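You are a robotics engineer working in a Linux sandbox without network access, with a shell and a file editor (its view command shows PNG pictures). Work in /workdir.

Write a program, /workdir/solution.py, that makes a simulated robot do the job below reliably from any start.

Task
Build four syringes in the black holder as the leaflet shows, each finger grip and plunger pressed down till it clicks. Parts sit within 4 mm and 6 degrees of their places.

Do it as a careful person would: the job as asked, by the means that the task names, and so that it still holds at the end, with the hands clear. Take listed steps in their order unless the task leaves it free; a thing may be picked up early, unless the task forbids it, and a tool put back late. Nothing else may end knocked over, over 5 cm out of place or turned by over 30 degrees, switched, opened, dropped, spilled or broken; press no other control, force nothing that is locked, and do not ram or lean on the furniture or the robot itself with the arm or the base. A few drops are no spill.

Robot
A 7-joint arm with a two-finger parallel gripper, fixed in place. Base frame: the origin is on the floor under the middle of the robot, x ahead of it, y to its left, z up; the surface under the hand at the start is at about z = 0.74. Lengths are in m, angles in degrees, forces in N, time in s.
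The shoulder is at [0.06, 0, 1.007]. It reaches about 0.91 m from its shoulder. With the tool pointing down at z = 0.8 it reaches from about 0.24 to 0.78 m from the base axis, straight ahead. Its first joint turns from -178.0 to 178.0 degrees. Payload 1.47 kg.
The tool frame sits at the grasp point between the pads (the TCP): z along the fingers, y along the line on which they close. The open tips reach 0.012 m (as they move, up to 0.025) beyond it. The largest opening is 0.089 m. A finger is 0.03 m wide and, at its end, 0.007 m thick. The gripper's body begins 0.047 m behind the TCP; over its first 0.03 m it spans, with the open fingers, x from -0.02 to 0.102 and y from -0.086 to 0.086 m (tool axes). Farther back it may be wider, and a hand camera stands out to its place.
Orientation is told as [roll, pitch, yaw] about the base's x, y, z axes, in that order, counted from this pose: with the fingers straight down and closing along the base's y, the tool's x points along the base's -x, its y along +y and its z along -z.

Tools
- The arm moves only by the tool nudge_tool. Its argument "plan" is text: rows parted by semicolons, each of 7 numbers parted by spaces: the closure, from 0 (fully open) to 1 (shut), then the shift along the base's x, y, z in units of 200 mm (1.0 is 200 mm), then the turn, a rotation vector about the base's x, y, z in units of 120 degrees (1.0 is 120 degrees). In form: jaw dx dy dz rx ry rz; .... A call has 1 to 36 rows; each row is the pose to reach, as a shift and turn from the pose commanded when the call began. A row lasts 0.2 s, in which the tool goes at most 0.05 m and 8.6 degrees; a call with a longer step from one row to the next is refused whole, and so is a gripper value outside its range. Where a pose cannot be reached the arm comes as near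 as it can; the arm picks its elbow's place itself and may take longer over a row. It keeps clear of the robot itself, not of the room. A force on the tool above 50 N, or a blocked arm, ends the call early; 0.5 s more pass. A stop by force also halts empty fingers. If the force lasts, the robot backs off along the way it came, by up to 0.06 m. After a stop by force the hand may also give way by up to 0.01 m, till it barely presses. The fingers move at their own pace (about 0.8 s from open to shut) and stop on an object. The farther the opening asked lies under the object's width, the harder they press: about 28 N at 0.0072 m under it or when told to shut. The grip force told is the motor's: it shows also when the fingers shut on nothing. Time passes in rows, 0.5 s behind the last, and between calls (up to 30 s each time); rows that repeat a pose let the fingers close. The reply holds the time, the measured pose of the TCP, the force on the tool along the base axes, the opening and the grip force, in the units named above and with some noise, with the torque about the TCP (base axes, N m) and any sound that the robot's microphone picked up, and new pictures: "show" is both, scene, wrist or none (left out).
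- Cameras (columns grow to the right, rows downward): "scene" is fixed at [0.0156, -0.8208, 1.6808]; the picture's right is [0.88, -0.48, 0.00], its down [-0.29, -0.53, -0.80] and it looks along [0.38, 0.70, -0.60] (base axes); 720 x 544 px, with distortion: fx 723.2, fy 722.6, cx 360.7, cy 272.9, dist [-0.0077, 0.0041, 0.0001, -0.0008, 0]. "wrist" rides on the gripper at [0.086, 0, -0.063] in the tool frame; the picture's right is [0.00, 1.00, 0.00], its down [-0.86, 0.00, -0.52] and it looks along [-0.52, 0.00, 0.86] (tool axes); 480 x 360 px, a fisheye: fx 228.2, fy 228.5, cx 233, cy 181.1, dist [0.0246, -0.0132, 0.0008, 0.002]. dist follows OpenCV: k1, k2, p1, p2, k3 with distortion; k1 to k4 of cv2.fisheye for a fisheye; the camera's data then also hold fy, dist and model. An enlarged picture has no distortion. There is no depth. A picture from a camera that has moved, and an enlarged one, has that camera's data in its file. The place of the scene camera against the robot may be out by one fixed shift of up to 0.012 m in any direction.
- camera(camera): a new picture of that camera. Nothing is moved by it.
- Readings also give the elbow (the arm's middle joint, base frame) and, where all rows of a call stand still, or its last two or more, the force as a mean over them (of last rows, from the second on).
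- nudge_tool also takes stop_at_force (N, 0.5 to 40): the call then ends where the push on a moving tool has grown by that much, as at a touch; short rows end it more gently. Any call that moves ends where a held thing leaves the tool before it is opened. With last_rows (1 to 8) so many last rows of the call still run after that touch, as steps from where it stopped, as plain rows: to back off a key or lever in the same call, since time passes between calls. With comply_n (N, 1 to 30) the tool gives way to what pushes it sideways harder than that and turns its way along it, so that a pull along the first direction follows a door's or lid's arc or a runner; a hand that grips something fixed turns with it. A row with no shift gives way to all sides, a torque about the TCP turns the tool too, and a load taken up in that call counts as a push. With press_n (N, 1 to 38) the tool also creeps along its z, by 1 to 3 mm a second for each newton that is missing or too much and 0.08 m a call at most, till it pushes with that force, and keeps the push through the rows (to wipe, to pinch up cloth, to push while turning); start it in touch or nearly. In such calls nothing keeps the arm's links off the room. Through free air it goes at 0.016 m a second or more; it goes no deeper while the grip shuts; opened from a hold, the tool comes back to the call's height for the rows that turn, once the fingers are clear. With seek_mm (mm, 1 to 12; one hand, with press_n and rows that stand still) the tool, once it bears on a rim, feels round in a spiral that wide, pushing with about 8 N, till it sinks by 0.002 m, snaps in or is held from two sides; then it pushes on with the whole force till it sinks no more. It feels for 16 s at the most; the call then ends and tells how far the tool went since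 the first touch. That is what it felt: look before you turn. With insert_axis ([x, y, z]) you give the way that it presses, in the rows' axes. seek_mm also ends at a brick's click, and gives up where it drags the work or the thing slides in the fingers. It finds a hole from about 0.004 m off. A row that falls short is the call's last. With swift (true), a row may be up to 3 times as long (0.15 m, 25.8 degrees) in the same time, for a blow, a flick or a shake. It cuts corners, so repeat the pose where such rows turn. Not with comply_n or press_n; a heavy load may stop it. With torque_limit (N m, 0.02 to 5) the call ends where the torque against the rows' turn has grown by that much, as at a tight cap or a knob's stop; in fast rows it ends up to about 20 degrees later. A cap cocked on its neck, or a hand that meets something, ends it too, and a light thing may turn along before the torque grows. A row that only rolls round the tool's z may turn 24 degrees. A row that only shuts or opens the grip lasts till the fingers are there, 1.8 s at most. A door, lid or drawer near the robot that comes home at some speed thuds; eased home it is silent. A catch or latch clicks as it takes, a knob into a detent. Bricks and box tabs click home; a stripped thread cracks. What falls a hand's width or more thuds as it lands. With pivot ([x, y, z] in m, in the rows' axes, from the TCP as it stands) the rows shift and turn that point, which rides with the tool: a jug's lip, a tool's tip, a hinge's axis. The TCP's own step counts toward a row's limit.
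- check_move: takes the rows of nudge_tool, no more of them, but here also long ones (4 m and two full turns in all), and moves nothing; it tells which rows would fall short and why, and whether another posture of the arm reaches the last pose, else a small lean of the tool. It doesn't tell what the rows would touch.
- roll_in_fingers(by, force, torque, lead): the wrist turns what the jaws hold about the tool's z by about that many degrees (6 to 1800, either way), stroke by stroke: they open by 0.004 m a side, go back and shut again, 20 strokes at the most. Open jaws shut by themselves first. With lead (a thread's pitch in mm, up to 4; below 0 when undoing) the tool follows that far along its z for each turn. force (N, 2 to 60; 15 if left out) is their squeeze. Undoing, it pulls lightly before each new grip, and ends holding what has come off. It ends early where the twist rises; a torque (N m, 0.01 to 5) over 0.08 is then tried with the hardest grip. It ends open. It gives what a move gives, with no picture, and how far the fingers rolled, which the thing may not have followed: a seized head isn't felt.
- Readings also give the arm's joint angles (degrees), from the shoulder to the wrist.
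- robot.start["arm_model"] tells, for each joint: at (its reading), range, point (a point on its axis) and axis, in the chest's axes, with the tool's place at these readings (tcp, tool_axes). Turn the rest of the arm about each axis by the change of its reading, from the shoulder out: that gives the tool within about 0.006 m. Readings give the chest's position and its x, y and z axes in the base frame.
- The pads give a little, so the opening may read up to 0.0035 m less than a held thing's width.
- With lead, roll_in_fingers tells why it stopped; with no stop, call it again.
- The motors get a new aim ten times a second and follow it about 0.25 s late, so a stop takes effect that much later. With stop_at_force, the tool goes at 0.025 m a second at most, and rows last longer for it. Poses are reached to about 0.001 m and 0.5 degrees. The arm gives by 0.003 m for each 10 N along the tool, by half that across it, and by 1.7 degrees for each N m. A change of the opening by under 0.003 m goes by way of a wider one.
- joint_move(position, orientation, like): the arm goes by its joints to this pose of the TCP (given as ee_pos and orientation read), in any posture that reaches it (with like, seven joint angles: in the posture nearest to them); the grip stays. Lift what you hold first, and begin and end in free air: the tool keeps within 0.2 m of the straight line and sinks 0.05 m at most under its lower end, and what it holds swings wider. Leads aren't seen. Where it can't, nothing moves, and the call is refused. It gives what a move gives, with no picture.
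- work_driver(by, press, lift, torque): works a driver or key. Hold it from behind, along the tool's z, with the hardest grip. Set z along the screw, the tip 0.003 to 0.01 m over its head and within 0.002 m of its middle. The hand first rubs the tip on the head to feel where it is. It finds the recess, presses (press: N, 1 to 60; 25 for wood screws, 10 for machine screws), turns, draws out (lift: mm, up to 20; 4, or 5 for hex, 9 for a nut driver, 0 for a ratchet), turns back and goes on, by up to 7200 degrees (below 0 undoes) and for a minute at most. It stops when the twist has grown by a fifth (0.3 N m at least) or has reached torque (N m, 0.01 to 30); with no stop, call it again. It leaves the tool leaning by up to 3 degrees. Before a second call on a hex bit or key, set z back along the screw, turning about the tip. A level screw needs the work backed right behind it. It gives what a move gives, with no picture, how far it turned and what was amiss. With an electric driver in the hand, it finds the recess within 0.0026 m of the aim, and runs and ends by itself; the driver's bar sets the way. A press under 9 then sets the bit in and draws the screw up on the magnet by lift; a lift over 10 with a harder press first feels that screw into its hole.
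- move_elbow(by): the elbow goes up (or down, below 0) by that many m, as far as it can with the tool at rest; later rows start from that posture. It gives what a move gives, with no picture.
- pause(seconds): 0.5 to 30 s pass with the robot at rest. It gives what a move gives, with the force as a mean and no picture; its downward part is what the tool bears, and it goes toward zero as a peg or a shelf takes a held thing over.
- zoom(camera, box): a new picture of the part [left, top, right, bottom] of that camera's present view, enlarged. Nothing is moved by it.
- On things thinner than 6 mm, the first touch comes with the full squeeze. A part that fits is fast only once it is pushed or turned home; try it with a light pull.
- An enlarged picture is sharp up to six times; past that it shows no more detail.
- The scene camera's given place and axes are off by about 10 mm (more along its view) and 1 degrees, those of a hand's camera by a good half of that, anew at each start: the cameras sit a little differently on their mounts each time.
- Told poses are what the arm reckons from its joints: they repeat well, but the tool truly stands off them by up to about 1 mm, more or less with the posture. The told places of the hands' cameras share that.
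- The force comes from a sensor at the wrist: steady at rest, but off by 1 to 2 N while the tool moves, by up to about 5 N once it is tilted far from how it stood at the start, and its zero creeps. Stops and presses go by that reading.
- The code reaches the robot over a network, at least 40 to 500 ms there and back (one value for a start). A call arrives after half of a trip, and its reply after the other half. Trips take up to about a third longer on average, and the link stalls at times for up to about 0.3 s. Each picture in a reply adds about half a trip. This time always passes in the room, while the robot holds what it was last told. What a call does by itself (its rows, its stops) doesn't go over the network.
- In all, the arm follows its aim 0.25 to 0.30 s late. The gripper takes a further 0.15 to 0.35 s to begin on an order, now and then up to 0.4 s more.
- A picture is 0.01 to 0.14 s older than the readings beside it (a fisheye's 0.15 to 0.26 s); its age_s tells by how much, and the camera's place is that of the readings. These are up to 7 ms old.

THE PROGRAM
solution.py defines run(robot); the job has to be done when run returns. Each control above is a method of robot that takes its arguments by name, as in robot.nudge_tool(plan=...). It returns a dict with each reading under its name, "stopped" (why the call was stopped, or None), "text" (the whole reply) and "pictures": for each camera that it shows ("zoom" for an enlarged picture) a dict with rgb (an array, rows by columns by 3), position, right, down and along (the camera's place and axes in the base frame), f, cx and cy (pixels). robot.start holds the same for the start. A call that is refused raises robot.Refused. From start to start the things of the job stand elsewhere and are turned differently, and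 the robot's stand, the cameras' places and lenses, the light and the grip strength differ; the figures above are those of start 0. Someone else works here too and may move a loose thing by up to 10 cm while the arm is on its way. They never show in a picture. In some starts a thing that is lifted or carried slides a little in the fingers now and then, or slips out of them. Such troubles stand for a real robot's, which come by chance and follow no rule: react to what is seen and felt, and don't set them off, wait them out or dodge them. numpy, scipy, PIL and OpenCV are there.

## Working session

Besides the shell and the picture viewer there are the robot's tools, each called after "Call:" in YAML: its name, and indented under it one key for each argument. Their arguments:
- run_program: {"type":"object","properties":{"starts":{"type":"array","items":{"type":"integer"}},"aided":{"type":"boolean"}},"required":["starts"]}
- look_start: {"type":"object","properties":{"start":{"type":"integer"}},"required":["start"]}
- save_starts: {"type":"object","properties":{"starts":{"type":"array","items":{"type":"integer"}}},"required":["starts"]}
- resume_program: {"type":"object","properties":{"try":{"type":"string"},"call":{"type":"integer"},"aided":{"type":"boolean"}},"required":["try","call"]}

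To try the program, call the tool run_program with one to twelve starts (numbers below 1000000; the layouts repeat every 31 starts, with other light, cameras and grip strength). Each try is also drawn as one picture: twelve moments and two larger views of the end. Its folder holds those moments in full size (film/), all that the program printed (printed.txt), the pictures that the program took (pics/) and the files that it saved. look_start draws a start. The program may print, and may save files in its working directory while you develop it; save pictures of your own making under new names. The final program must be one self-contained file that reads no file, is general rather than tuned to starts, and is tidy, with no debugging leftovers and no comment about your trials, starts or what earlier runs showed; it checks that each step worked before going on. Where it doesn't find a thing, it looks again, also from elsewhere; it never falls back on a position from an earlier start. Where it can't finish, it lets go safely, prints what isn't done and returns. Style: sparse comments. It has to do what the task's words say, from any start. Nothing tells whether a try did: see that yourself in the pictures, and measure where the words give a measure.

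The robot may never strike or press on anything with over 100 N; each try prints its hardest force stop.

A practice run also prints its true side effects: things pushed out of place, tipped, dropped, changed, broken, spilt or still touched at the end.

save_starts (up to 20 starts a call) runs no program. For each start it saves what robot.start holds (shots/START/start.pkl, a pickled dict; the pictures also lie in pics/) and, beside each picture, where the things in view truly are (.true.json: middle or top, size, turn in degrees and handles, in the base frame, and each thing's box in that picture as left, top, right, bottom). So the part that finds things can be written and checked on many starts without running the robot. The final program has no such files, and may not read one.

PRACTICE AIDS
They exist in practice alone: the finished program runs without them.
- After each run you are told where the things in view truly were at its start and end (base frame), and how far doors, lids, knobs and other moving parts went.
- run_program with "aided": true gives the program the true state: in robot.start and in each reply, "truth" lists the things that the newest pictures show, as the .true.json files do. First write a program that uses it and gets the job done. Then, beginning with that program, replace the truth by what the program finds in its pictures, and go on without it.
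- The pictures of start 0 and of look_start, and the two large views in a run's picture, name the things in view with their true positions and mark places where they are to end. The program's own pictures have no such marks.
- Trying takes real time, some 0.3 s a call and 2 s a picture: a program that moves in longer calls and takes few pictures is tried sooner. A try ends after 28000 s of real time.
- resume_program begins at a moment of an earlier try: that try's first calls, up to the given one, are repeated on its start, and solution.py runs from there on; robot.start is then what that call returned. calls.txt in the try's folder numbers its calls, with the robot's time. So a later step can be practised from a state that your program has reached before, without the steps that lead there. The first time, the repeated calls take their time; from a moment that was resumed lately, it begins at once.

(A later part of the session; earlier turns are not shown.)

```bash
cd /workdir; cat mk.sh; wc -l src/*.py; cat src/a_geometry.py src/b_view.py src/c_find.py
```

```text
cd /workdir; cat src/*.py devtail.py > solution.py; python3 -m pyflakes solution.py 2>/dev/null; python3 -c "import ast;ast.parse(open('/workdir/solution.py').read())"
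  171 src/a_geometry.py
  345 src/b_view.py
  242 src/c_find.py
  178 src/d_arm.py
  118 src/e_move.py
  222 src/f_parts.py
  218 src/g_bench.py
   93 src/h_plan.py
  308 src/i_job.py
 1895 total
"""Builds four syringes in the holder: barrels, then finger grips, then plungers."""
import collections
import contextlib
import itertools
from functools import partial

import cv2
import numpy as np
from scipy.spatial.transform import Rotation

RNG = np.random.default_rng(0)
X, Y, Z = np.eye(3)
DOWN = np.diag([-1.0, 1.0, -1.0])

# Sizes in metres. A barrel's or plunger's frame sits at its tip, z along it;
# a grip's in the middle of its underside, x along its wings; the holder's on the table.
TABLE, CEILING = 0.74, 0.16
SOCKETS = (-0.160, -0.095, 0.095, 0.160)
PLATE, SOCKET_TOP, SOCKET_R = 0.008, 0.064, 0.018
BARREL_LEN, BARREL_R, FLANGE_R = 0.107, 0.0113, 0.016
RINGS = 0.0315 + 0.00882 * np.arange(9) - 0.00025 * (np.arange(9) % 2)
GRIP_R, WING, GRIP_H, GRIP_SINK = 0.0195, 0.029, 0.010, 0.005
PLUNGER_LEN, DISC_R, PLUNGER_SEAT = 0.110, 0.0125, 0.027
MIDDLE, GRIP_MIDDLE = BARREL_LEN / 2 * Z, GRIP_H / 2 * Z
BARREL_PROFILE = np.array([(0.0, 0.003), (0.003, 0.005), (0.026, BARREL_R), (0.104, FLANGE_R), (BARREL_LEN, FLANGE_R)])
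RACK_FLOOR = 0.012
LEAFLET_LEAN = np.array([0.458, 0.0, 0.889])
MAX_OPEN, MAX_LEAN, HOVER = 0.089, 1.1, 0.05
LENS = np.array([0.086, 0.0, -0.063])
MAX_STEPS, MAX_SETBACKS = 200, 40


class Trouble(Exception):
    """A step went wrong and has to be tried afresh."""


# ---------------------------------------------------------------- geometry

def unit(v):
    v = np.asarray(v, float)
    return v / (np.linalg.norm(v, axis=-1, keepdims=True) + 1e-12)


def turn(vector):
    return Rotation.from_rotvec(vector).as_matrix()


def turn_of(matrix):
    return Rotation.from_matrix(matrix).as_rotvec()


def wrap(angle):
    return (angle + np.pi) % (2 * np.pi) - np.pi


def angle_between(a, b):
    return np.arccos(np.clip((unit(a) * unit(b)).sum(-1), -1, 1))


def frame(position=(0, 0, 0), axes=np.eye(3)):
    position, axes = np.asarray(position, float), np.asarray(axes, float)
    pose = np.zeros(np.broadcast_shapes(position.shape[:-1], axes.shape[:-2]) + (4, 4))
    pose[..., :3, :3], pose[..., :3, 3], pose[..., 3, 3] = axes, position, 1
    return pose


def axes_along(z):
    """Axes whose z is the given direction, reached by the shortest turn."""
    z = unit(z)
    side = np.cross(Z, z) + 1e-9 * X
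    return turn(unit(side) * np.arctan2(np.linalg.norm(side, axis=-1), z[..., 2])[..., None])


def apply(pose, points):
    points = np.asarray(points, float)
    if points.ndim == 1:
        return pose[..., :3, :3] @ points + pose[..., :3, 3]
    return points @ np.swapaxes(pose[..., :3, :3], -1, -2) + pose[..., None, :3, 3]


def shifted(pose, shift):
    return frame(pose[..., :3, 3] + shift, pose[..., :3, :3])


def twisted(pose, twist, pivot):
    """The pose shifted by twist[:3] and turned by twist[3:] about a point of its own."""
    axes = turn(twist[..., 3:6]) @ pose[..., :3, :3]
    return frame(apply(pose, pivot) + twist[..., :3] - axes @ pivot, axes)


def twist_between(start, goal):
    return np.append(goal[:3, 3] - start[:3, 3], turn_of(goal[:3, :3] @ start[:3, :3].T))


def backed(tool, distance):
    return tool @ frame(-distance * Z)


def heading(v):
    return np.arctan2(v[..., 1], v[..., 0])


def circle(radius, z, count=48):
    a = np.linspace(0, 2 * np.pi, count, endpoint=False)
    return np.column_stack([radius * np.cos(a), radius * np.sin(a), np.full(count, z)])


def revolved(profile, count=16):
    return np.vstack([circle(radius, level, count) for level, radius in profile])


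def box_points(low, high, spacing):
    """Points on the surface of a box."""
    ticks = [np.linspace(a, b, 1 + int(np.ceil(abs(b - a) / spacing))) for a, b in zip(low, high)]
    grid = np.stack(np.meshgrid(*ticks), -1).reshape(-1, 3)
    return grid[(np.isclose(grid, low) | np.isclose(grid, high)).any(1)]


class Solid:
    """A box (three half sizes) or a cylinder (radius, half height) to keep clear of."""

    def __init__(self, pose, middle, half, margin):
        self.inverse = np.linalg.inv(pose @ frame(middle))
        self.half, self.margin = np.array(half, float), margin

    def room(self, points):
        p = np.abs(self.inverse[:3, :3] @ points.T + self.inverse[:3, 3:])
        if len(self.half) == 2:
            p = np.array([np.hypot(p[0], p[1]), p[2]])
        p -= self.half[:, None]
        return np.linalg.norm(np.maximum(p, 0), axis=0) + np.minimum(p.max(0), 0) - self.margin


def room(solids, points):
    """The distance of each point from the nearest solid, up to 0.1 m."""
    flat = points.reshape(-1, 3)
    least, low, high = np.full(len(flat), 0.1), flat.min(0), flat.max(0)
    for solid in solids:
        if solid.room((low + high)[None] / 2)[0] < np.linalg.norm(high - low) / 2 + 0.1:
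            least = np.minimum(least, solid.room(flat))
    return least.reshape(points.shape[:-1])


def finger_reach(width):
    """How far the fingertips stand out beyond the TCP; they swing on 55 mm links."""
    return np.sqrt(0.055 ** 2 - (0.0355 - (MAX_OPEN - width) / 2) ** 2) - 0.030


def finger_blocks(width):
    y, z = width / 2, finger_reach(width)
    blocks = [((-0.016, y, z - 0.045), (0.016, y + 0.007, z)),
              ((-0.009, y + 0.007, z - 0.045), (0.009, y + 0.015, z - 0.016)),
              ((-0.015, y + 0.003, z - 0.062), (0.015, y + 0.024, z - 0.039)),
              ((-0.012, y + 0.015, z - 0.085), (0.012, y + 0.046, z - 0.052))]
    return blocks + [((a[0], -b[1], a[2]), (b[0], -a[1], b[2])) for a, b in blocks]


BODY_BLOCKS = [((-0.023, -0.052, -0.085), (0.023, 0.052, -0.047)),
               ((-0.033, -0.052, -0.130), (0.033, 0.052, -0.085)),
               ((-0.060, -0.030, -0.140), (-0.030, 0.030, -0.088)),
               ((0.070, -0.016, -0.092), (0.105, 0.016, -0.047)),
               ((0.030, -0.006, -0.115), (0.085, 0.006, -0.075)),
               ((-0.045, -0.045, -0.200), (0.045, 0.045, -0.130))]
BODY_POINTS = np.vstack([box_points(np.array(a) - 0.004, np.array(b) + 0.004, 0.02) for a, b in BODY_BLOCKS]
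                        + [circle(r, z, 12) for r, z in ((0.06, -0.2), (0.075, -0.25), (0.06, -0.31))])


def hand_points(*widths):
    """Points on the hand, with the fingers at each of the given openings."""
    blocks = [block for width in widths for block in finger_blocks(width)]
    return np.vstack([box_points(a, b, 0.011 if b[2] > 0 else 0.018) for a, b in blocks] + [BODY_POINTS])


# ---------------------------------------------------------------- pictures

class View:
    """A picture of the hand camera. `mount` is its error: shift, turn and focal scale."""

    def __init__(self, picture, mount, tool, width):
        self.picture, self.mount, self.tool, self.width = picture, mount, tool, width
        self.rgb = np.asarray(picture["rgb"], np.uint8)
        self.told_axes = np.column_stack([picture[k] for k in ("right", "down", "along")])
        self.focal = np.array([picture["f"], picture.get("fy", picture["f"])], float)
        self.centre = np.array([picture["cx"], picture["cy"]], float)
        self.dist = picture["dist"] if picture.get("model") == "fisheye" else None
        self.maps, self.mask = {}, "open"

    @property
    def eye(self):
        return self.picture["position"] + self.told_axes @ self.mount[:3]

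    @property
    def axes(self):
        return self.told_axes @ cv2.Rodrigues(self.mount[3:6].copy())[0]

    def bent(self, angle):
        return angle * np.polyval([*self.dist[3::-1], 1], angle * angle)

    def pixel_of(self, d):
        if self.dist is None:
            plane = d[..., :2] / np.maximum(d[..., 2:], 1e-3)
        else:
            r = np.hypot(d[..., :1], d[..., 1:2]) + 1e-9
            plane = d[..., :2] / r * self.bent(np.minimum(np.arctan2(r, d[..., 2:]), 1.5))
        return plane * self.focal * (1 + self.mount[6]) + self.centre

    def direction_of(self, pixels):
        plane = (pixels - self.centre) / (self.focal * (1 + self.mount[6]))
        if self.dist is None:
            return unit(np.concatenate([plane, np.ones_like(plane[..., :1])], -1))
        r = np.linalg.norm(plane, axis=-1, keepdims=True) + 1e-9
        angle = r * r / self.bent(r)
        return np.concatenate([plane / r * np.sin(angle), np.cos(angle)], -1)

    def project(self, points):
        return self.pixel_of((points - self.eye) @ self.axes)

    def rays(self, pixels):
        return self.direction_of(pixels) @ self.axes.T

    def on_level(self, pixels, z):
        rays = self.rays(pixels)
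        return self.eye + rays * ((z - self.eye[2]) / np.minimum(rays[..., 2], -0.05))[..., None]

    def whole(self, name):
        if name not in self.maps:
            self.maps[name] = getattr(self, "map_" + name)()
        return self.maps[name]

    def read(self, name, pixels):
        image = self.whole(name)
        flat = np.clip(pixels, -9, 9999).astype(np.float32).reshape(-1, 2)
        values = cv2.remap(image, np.resize(flat, (len(flat) // 1000 + 1, 1000, 2)), None, cv2.INTER_LINEAR)
        return values.reshape((-1,) + image.shape[2:])[:len(flat)].reshape(pixels.shape[:-1] + image.shape[2:])

    def sees(self, pixels):
        return self.read(self.mask, pixels) > 0

    def erase(self, signal, points):
        """Takes a thing that has been found out of the picture."""
        cv2.fillConvexPoly(self.whole(signal), cv2.convexHull(self.project(points).astype(np.int32)), (0, 0))

    def map_filled(self):
        filled = np.array(self.picture.get("filled", np.ones(self.rgb.shape[:2], np.uint8)), np.uint8)
        if self.dist is not None:
            filled &= cv2.circle(np.zeros_like(filled), self.centre.astype(int), int(1.07 * self.focal[0]), 1, -1)
        return filled

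    def map_open(self):
        """1 where the picture shows the room, 0 on the hand and outside the lens's circle."""
        seen = self.map_filled()
        for low, high in finger_blocks(self.width) + BODY_BLOCKS[:1]:
            pixels = self.project(apply(self.tool, box_points(np.array(low) - 4e-4, np.array(high) + 4e-4, 0.01)))
            cv2.fillConvexPoly(seen, cv2.convexHull(np.clip(pixels, -2e4, 2e4).astype(np.int32)), 0)
        return cv2.erode(seen, np.ones((5, 5)), borderValue=0)

    def map_grey(self):
        pixels = self.rgb[::3, ::3][self.whole("open")[::3, ::3] > 0]
        top = pixels.max(1, initial=0)
        grey = pixels[(pixels.min(1, initial=255) > 0.68 * top) & (top > 50) & (top < 250)]
        return np.median(grey, 0) if len(grey) > 100 else np.full(3, 128)

    def even(self, channel):
        """A colour channel relative to the picture's usual grey."""
        return cv2.GaussianBlur(self.rgb[..., channel] / np.float32(self.whole("grey")[channel]), (0, 0), 0.6)

    def warmth(self):
        red, blue = self.even(0), self.even(2)
        return (red - blue) / (red + blue + 0.15)

    def map_orange(self):
        return np.clip(self.warmth() / 0.5, 0, 1)

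    def map_brown(self):
        return np.clip((self.warmth() - 0.08) / 0.2, 0, 1)

    def map_blue(self):
        return np.clip(-self.warmth() / 0.4, 0, 1)

    def map_dark(self):
        return np.clip(1 - np.maximum(self.even(0), self.even(2)), -0.1, 1)

    def map_pale(self):
        return np.log(np.minimum(self.even(0), self.even(2)) + 0.1)

    def map_edges(self):
        """Edges, as vectors at twice the angle of their normals."""
        x, y = (cv2.Sobel(np.log(self.even(0) + 0.15), -1, *order, scale=0.125) for order in ((1, 0), (0, 1)))
        return np.dstack([x * x - y * y, 2 * x * y]) * (self.whole("open") / (x * x + y * y + 0.0004))[..., None]

    def map_lines(self):
        """Thin dark lines, told like the edges."""
        dents = cv2.morphologyEx(np.log(self.even(0) + 0.15), cv2.MORPH_BLACKHAT, np.ones((7, 7)))
        dents = cv2.GaussianBlur(dents, (0, 0), 0.9)
        xx, yy, xy = (cv2.Sobel(dents, -1, *order, scale=-0.25) for order in ((2, 0), (0, 2), (1, 1)))
        lines = np.dstack([xx - yy, 2 * xy])
        lines *= ((xx + yy > 0) * self.whole("open") / (np.hypot(xx - yy, 2 * xy) + 0.03))[..., None]
        return lines

    def map_wide_lines(self):
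        return cv2.GaussianBlur(self.whole("lines"), (0, 0), 1.5) * 1.8


def stitched(whole, tiles, scale):
    """The enlarged tiles of one fisheye view, joined to a sharper fisheye view."""
    size = tuple(int(n * scale) for n in whole.rgb.shape[1::-1])
    rays = whole.rays(np.dstack(np.indices(whole.rgb.shape[:2])[::-1]).astype(float))
    total, weight = np.zeros(size[::-1] + (3,), np.uint8), np.zeros(size[::-1], np.float32)
    for tile in sorted(tiles, key=lambda tile: tile.focal[0]):
        pixels = tile.pixel_of(rays @ tile.axes).astype(np.float32)
        inside = (pixels > 0).all(2) & (pixels < tile.rgb.shape[1::-1]).all(2)
        gain = np.median((whole.rgb[inside] + 1.0) / (cv2.remap(tile.rgb, pixels, None, cv2.INTER_LINEAR)[inside] + 1.0), 0)
        left, top, width, height = cv2.boundingRect(inside.astype(np.uint8))
        pixels = cv2.resize(pixels[top:top + height, left:left + width], None, fx=scale, fy=scale)
        part = np.s_[top * scale:(top + height) * scale, left * scale:(left + width) * scale]
        depth = np.minimum(pixels - 2, np.float32(tile.rgb.shape[1::-1]) - 3 - pixels).min(2)
        share = np.where(weight[part] > 0, np.clip(depth / 20, 0, 1), depth > 0).astype(np.float32)
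        evened = np.clip(tile.rgb * gain, 0, 255).astype(np.uint8)
        total[part] = cv2.blendLinear(cv2.remap(evened, pixels, None, cv2.INTER_CUBIC), total[part], share, 1 - share)
        weight[part] += share
    (f, fy), (cx, cy) = whole.focal * scale, (whole.centre + 0.5) * scale - 0.5
    picture = dict(whole.picture, rgb=total, f=f, fy=fy, cx=cx, cy=cy, filled=weight > 0)
    return View(picture, whole.mount, whole.tool, whole.width)


# ---------------------------------------------------------------- searching by score

def climb(score, pose, spread, pivot, rounds=12, count=200, shrink=0.75):
    """Random search round a pose, in shrinking steps."""
    spread, best = np.array(spread, float), score(pose[None])[0]
    for _ in range(rounds):
        twists = RNG.normal(size=(count, 6)) * spread * RNG.uniform(0.2, 1, (count, 1))
        trials = twisted(pose, twists, pivot)
        values = score(trials)
        mean = twisted(pose, twists[np.argsort(-values)[:count // 20]].mean(0), pivot)
        for trial, value in ((trials[values.argmax()], values.max()), (mean, score(mean[None])[0])):
            if value > best:
                pose, best = trial, value
        spread *= shrink
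    return pose, best


def distinct(finds, pivot, apart, least):
    kept = []
    for pose, value in sorted(finds, key=lambda find: -find[1]):
< truncated lines 358-505 >
..., mount = np.vstack([points for points, _ in shape]).mean(0), views[0].mount
    spread = np.concatenate([spread, [] if mount_spread is None else mount_spread])
    x = np.concatenate([np.zeros(6), mount])[:len(spread)]

    def misfits(x, traces):
        mount[:len(x) - 6] = x[6:]
        moved, parts = twisted(pose, x, pivot), []
        for view, (own, normal, edge, _) in zip(views, traces):
            points = apply(moved, own)
            size = np.linalg.norm(points - view.eye, axis=1) / view.focal[0]
            parts.append(((view.project(points) - edge) * normal).sum(1) * size)
        return np.concatenate(parts)

    for reach in reaches:
        traces = [trace(view, shape, twisted(pose, x, pivot), reach) for view in views]
        found = np.concatenate([t[3] for t in traces])
        for _ in range(3):
            errors = misfits(x, traces)
            slopes = np.column_stack([(misfits(x + 1e-5 * e, traces) - errors) / 1e-5 for e in np.eye(len(x))])
            weights = found / (1 + (4 * errors / reach) ** 2) ** 2 / 0.001 ** 2
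            x = x - np.linalg.solve(slopes.T * weights @ slopes + np.diag(spread ** -2),
                                    slopes.T * weights @ errors + x / spread ** 2)
    good = found & (np.abs(misfits(x, traces)) < 0.0007)
    return twisted(pose, x, pivot), good.sum() / max(len(good), 40)


# ---------------------------------------------------------------- finding things

FLAT = np.array([0.008, 0.008, 0, 0, 0, 0.08])


def arcs(poses, eye, levels, radius, degrees):
    """Points on circles round the poses' z axes; 0 degrees faces the eye."""
    tip, axis, angles = poses[:, :3, 3], poses[:, :3, 2], np.radians(degrees)[:, None]
    side = unit(np.cross(axis, eye - tip))
    around = np.cos(angles) * np.cross(side, axis)[:, None] + np.sin(angles) * side[:, None]
    return tip[:, None, None] + np.reshape(levels, (-1, 1, 1)) * axis[:, None, None] + radius * around[:, None]


def round_contrast(views, signal, probes):
    """Scores the poses of a round thing; each probe is levels, inner radius, outer radius and angles."""
    def score(poses):
        total = weight = 0
        for view, (levels, inside, outside, degrees) in itertools.product(views, probes):
            inner, outer = (view.project(arcs(poses, view.eye, levels, r, degrees)) for r in (inside, outside))
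            seen = view.sees(inner) & view.sees(outer)
            total = total + (seen * np.minimum(view.read(signal, inner) - view.read(signal, outer), 0.6)).sum((1, 2))
            weight = weight + seen.sum((1, 2))
        return total / (weight + 6)
    return score


def find_holder(views, table):
    """The holder's pose with x away from the robot, and how plainly all its sockets show."""
    socket = round_contrast(views, "dark", ((PLATE, 0.011, 0.027, (-80, -40, 0, 40, 80)), (0.036, 0.011, 0.027, (-90, 90)),
                                            (SOCKET_TOP, 0.011, 0.027, (100, 140, 180, 220, 260))))

    def score(poses):
        each = np.array([socket(poses @ frame(y * Y)) for y in SOCKETS])
        return (each.mean(0) + each.min(0)) / 2

    seeds = flat_seeds(spots(views, "dark", 0.5, table + 0.04, 150000), [(0, y, 0.04) for y in SOCKETS])
    reach = np.linalg.norm(seeds[:, :2, 3], axis=1)
    seeds = seeds[(reach > 0.35) & (reach < 0.9) & (angle_between(seeds[:, :2, 0], seeds[:, :2, 3]) < 1)][:12000]
    finds = search(score, seeds, FLAT * (1, 1, 1, 1, 1, 0.5), 0 * Z, 0.03, 8, 0, rounds=8, count=100)
    return finds[0] if finds else (None, 0)


def scatter(holder, low, high, turns, count):
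    """Random level poses in a stretch of the table, given in the holder's frame."""
    places = np.column_stack([RNG.uniform(low, high, (count, 2)), np.zeros(count)])
    return holder @ frame(places, turn(RNG.uniform(-turns, turns, (count, 1)) * Z))


def find_leaflet(views, holder):
    """The frame in the middle of the leaflet's lower edge, x towards its back."""
    def edges(step):
        points = [(y, step) for y in np.linspace(-0.19, 0.19, 12)]
        points += [(side * (0.21 - step), up) for side in (-1, 1) for up in np.linspace(0.02, 0.16, 5)]
        return np.array([y * Y + up * LEAFLET_LEAN for y, up in points])
    rough, fine = (contrast(views, "pale", edges(step), edges(-step)) for step in (0.01, 0.004))
    seeds, spread = scatter(holder, (0.03, -0.25), (0.33, 0.3), 0.6, 20000), FLAT * (1, 1, 1, 1, 1, 0.5)
    return [climb(fine, pose, spread / 2, 0 * Z) for pose, _ in search(rough, seeds, spread, 0 * Z, 0.05, 5, 0.1)[:1]]


def find_stand(views, holder):
    holes = np.array([(0, y, 0.055) for y in (-0.075, -0.025, 0.025, 0.075)])
    steps = [(x, y, 0) for x in (-0.015, 0.015) for y in (-0.013, 0.013)]
    inner = np.array([hole + step for hole in holes for step in steps] * 2)
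    outer = np.vstack([np.repeat(holes, 4, axis=0), inner[:16] * (2.2, 1, 1)])
    seeds = flat_seeds(spots(views, "pale", 0.25, holder[2, 3] + 0.055, 30000), inner)
    return search(contrast(views, "pale", inner, outer), seeds, FLAT * 0.7, 0 * Z, 0.04, 12, 0.12)[:1]


def find_cases(views, holder):
    edge = np.array([(-0.07, y, 0.0) for y in np.linspace(-0.11, 0.11, 6)]
                    + [(x, side * 0.125, 0.0) for x in (-0.05, -0.02, 0.01) for side in (-1, 1)])
    outward = np.where(edge[:, :1] < -0.06, -X, np.sign(edge[:, 1:2]) * Y)
    inner = np.vstack([edge - 0.01 * outward + 0.01 * Z, edge[6:] - 0.01 * outward[6:] + 0.08 * Z])
    outer = np.vstack([edge + 0.01 * outward, edge[6:] + 0.015 * outward[6:] + 0.085 * Z])
    seeds = scatter(holder, (0.2, -0.55), (0.45, 0.65), 0.5, 20000)
    return search(contrast(views, "brown", inner, outer), seeds, FLAT, 0 * Z, 0.24, 6, 0.2)[:2]


def grip_score(views, table=None):
    """Scores poses by the orange on a grip's ring and wings and inside its outline, against that outside."""
    ways = circle(1, 0, 16)[:, :2]
    core = np.vstack([circle(0.015, 0.0075, 10), np.outer((-0.025, -0.022, -0.018, 0.018, 0.022, 0.025), X) + GRIP_MIDDLE])

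    def score(poses):
        hull, total, weight = apply(poses, GRIP_HULL), 0, 0
        for view in views:
            pixels = view.project(hull)
            rim = np.take_along_axis(pixels, (pixels @ ways.T).argmax(1)[..., None], 1)
            step = ways * (0.003 * view.focal[0] / np.linalg.norm(poses[:, :3, 3] - view.eye, axis=1))[:, None, None]
            outer = rim + 1.3 * step
            for inner in (rim - step, view.project(apply(poses, core))):
                seen = view.sees(inner) & view.sees(outer)
                total = total + (seen * np.minimum(view.read("orange", inner) - view.read("orange", outer), 0.6)).sum(1)
                weight = weight + seen.sum(1)
        gap = 0 if table is None else np.abs(hull[..., 2].min(1) - table - 0.003)
        return total / (weight + 10) - 20 * np.maximum(gap - 0.005, 0)
    return score


def find_grips(views, table, wanted, starts=16):
    """Grips that lie flat and, given several views, those that stand on edge or lean on something."""
    def finds(seeds, rise, lean):
        return search(score, seeds[wanted(seeds[:, :3, 3])], (0.004, 0.004, rise, lean, lean, 0.3), GRIP_MIDDLE,
                      0.025, starts, 0.15, rounds=9, count=100)

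    score = grip_score(views, table)
    found = finds(flat_seeds(spots(views, "orange", 0.6, table + GRIP_H, 8000), circle(0.015, GRIP_H)), 0.001, 0)
    places = spots(views, "orange", 0.6, table + 0.022, 12000)
    if len(views) > 1 and len(places):
        yaw, tilt, spin = RNG.uniform((0, 0.1, 0), (2 * np.pi, 3, np.pi), places.shape).T[..., None]
        seeds = frame(RNG.normal(places, 0.008), turn(yaw * Z) @ turn(np.minimum(tilt, np.pi / 2) * X) @ turn(spin * Z))
        seeds[:, 2, 3] = table - (seeds[:, 2, :3] @ GRIP_HULL.T).min(1)
        found += [(pose, value - 0.04) for pose, value in finds(seeds, 0.004, 0.25)]
    return sifted(distinct(found, GRIP_MIDDLE, 0.02, 0.15), score, views, "orange", GRIP_HULL)


def underhang(axes, profile):
    """How far the lowest point of a round part lies below its tip."""
    upness = axes[..., 2:]
    return (profile[:, 1] * np.sqrt(np.maximum(1 - upness ** 2, 0)) - profile[:, 0] * upness).max(-1)


def drawn(view, signal, curves):
    """How well each point of the curves lies on a thin dark line."""
    pixels = view.project(curves)
    (x, y), lines = np.moveaxis(unit(np.gradient(pixels, axis=2)), -1, 0), view.read(signal, pixels)
    return lines[..., 0] * (y * y - x * x) - 2 * lines[..., 1] * x * y


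def flange_score(view, poses):
    """How well the rim and the bore of a barrel's flange lie on edges."""
    def fit(radius):
        return drawn(view, "edges", arcs(poses, view.eye, BARREL_LEN - 0.001, radius, np.arange(0, 360, 12))).mean((1, 2))
    return (fit(0.0158) + fit(0.0098) - fit(0.0175) - fit(0.0075)) / 2


def barrel_score(views, signal="lines", table=None, count=9):
    """Scores poses by a barrel's printed rings, the rim of its flange and its dark cap."""
    def score(poses):
        total = 0
        for view in views:
            rings = drawn(view, signal, arcs(poses, view.eye, RINGS, BARREL_R, np.linspace(-60, 60, count))).mean(2)
            value = 0.5 * rings.mean(1) + 0.5 * np.sort(rings, 1)[:, 1:6].mean(1)
            if count > 3:
                rim = drawn(view, signal, arcs(poses, view.eye, 0.1064, 0.0153, np.arange(0, 360, 18)))
                cap = view.read("dark", view.project(arcs(poses, view.eye, (0.003, 0.006), 0.0085, (-90, 90))))
                core = view.read("dark", view.project(arcs(poses, view.eye, (0.003, 0.006), 0.003, (-60, 60))))
                value += 0.3 * rim.mean((1, 2)) + 0.3 * np.clip(core - cap, -0.1, 0.3).mean((1, 2))
            ends = view.project(apply(poses, RINGS[[0, -1], None] * Z))
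            total = total + value * np.clip(np.linalg.norm(ends[:, 0] - ends[:, 1], axis=1) / 20 - 1.6, 0, 1)
            if signal == "lines":
                total = total + 0.5 * flange_score(view, poses)
        if table is None:
            return total / len(views)
        gap = poses[:, 2, 3] - underhang(poses[:, :3, 2], BARREL_PROFILE) - table
        return total / len(views) - 20 * np.maximum(np.abs(gap - 0.0045) - 0.006, 0)
    return score


def barrel_seeds(view, table, count, wanted):
    """Resting barrels with one of their thick rings on a dark line of the picture."""
    lines = view.whole("lines")
    pixels = np.argwhere(cv2.magnitude(lines[..., 0], lines[..., 1]) > 0.3)[:, ::-1].astype(float)
    pixels = pixels[wanted(view.on_level(pixels, table + 0.01)) | wanted(view.on_level(pixels, table + 0.08))]
    if not len(pixels):
        return np.zeros((0, 4, 4))
    pixels = pixels[RNG.integers(len(pixels), size=count)]
    line = view.read("lines", pixels)
    angle = np.arctan2(line[:, 1], line[:, 0]) / 2
    ray = view.rays(pixels)
    across = unit(np.cross(ray, view.rays(pixels + np.column_stack([np.cos(angle), np.sin(angle)]))))
    level = unit(np.cross(across, Z)) * RNG.choice((-1, 1), (count, 1))
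    steep = unit(Z - across * across[:, 2:])
    kind = RNG.uniform(size=(count, 1))
    slope = np.where(kind < 0.45, RNG.normal(0.02, 0.04, kind.shape), RNG.uniform(0, np.pi / 2, kind.shape))
    axis = np.where((kind > 0.8) & (np.abs(across[:, 2:]) < 0.2), Z, np.cos(slope) * level + np.sin(slope) * steep)
    front = unit(np.cross(np.cross(axis, -ray), axis))
    offset = RNG.choice(RINGS[::2], (count, 1)) * axis + BARREL_R * front
    height = table + RNG.choice((0, 0, PLATE), count) + underhang(axis, BARREL_PROFILE) + offset[:, 2]
    seeds = frame(view.on_level(pixels, height) - offset, axes_along(axis))
    return seeds[wanted(apply(seeds, MIDDLE))]


def settle_barrel(views, pose, table=None, tries=1):
    """Refines a pose, minding that the rings also fit when shifted or, at rest, end for end."""
    wide, fine = barrel_score(views, "wide_lines", table), barrel_score(views, "lines", table)

    def refined(pose):
        pose = climb(wide, pose, (0.003,) * 3 + (0.04,) * 3, MIDDLE, 8)[0]
        return climb(fine, pose, (0.001,) * 3 + (0.012,) * 3, MIDDLE, 10)

    finds = [refined(pose)] if tries > 1 else []
    pose = finds[0][0] if finds else pose
    ends = [pose] + [pose @ frame((RINGS[0] + RINGS[-1]) * Z, turn(np.pi * X))] * (table is not None)
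    trials = np.array([end @ frame(k * (RINGS[2] - RINGS[0]) / 2 * Z) for end in ends for k in range(-4, 5)])
    finds += [refined(trial) for trial in trials[np.argsort(-barrel_score(views, "wide_lines")(trials))[:tries]]]
    return max(finds, key=lambda find: find[1])


def seated_barrel(view, upright_pose):
    """How a barrel leans in its socket, and how plainly its flange shows."""
    leans = np.array([(x, y, 0) for x, y in itertools.product(np.arange(-0.06, 0.06, 0.003), repeat=2)])
    poses = upright_pose @ frame(axes=turn(leans))
    scores = flange_score(view, poses) - 20 * (leans ** 2).sum(1)
    return poses[scores.argmax()], scores.max()


def find_barrels(views, table, wanted, count=150000, starts=40):
    """(pose, score) of the barrels that rest at wanted places, best first."""
    quick, seeds = barrel_score(views, "wide_lines", count=3), []
    for view in views * (count // 10000 // len(views)):
        some = barrel_seeds(view, table, 10000, wanted)
        if len(some):
            seeds.append(some[np.argsort(-quick(some))[:300]])
    if not seeds:
        return []
    finds = search(barrel_score(views, "wide_lines", table), np.concatenate(seeds), (0.003,) * 3 + (0.05,) * 3, MIDDLE,
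                   0.025, starts, 0.1, rounds=8, count=100)
    finds = distinct([settle_barrel(views, pose, table) for pose, _ in finds[:14]], MIDDLE, 0.018, 0.15)
    return sifted(finds, barrel_score(views, "lines", table), views, "lines", revolved(BARREL_PROFILE[2:] * (1, 1.1)))


def plunger_score(views):
    return round_contrast(views, "blue", ((np.linspace(0.035, 0.085, 5), 0.002, 0.013, (-90, 90)),
                                          (0.109, 0.008, 0.017, np.linspace(80, 280, 10))))


def find_plungers(views, table, wanted):
    """Plungers that stand in their rack or on the table, or lie on it."""
    def score(poses):
        return plunger_score(views)(poses) * np.where(poses[:, 2, 2] > 0.98, 1.4, 1)

    slide = (0.004, 0.004, 0, 0, 0, 0)
    groups = [(frame(spots(views, "blue", 0.5, table + level + PLUNGER_LEN, 6000) - PLUNGER_LEN * Z), slide)
              for level in (RACK_FLOOR, 0)]
    lying = flat_seeds(spots(views, "blue", 0.5, table + 0.011, 12000), np.outer(np.linspace(0.03, 0.11, 9), X) + 0.002 * Z)
    groups.append((lying @ frame(axes=turn((np.pi / 2 - 0.035) * Y)), (0.004, 0.004, 0.001, 0.02, 0.02, 0.1)))
    finds = [find for seeds, spread in groups for find in search(
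        score, seeds[wanted(apply(seeds, MIDDLE))], spread, MIDDLE, 0.03, 16, 0.15, rounds=8, count=100)]
    return sifted(distinct(finds, MIDDLE, 0.025, 0.15), score, views, "blue", PLUNGER_HULL)
```

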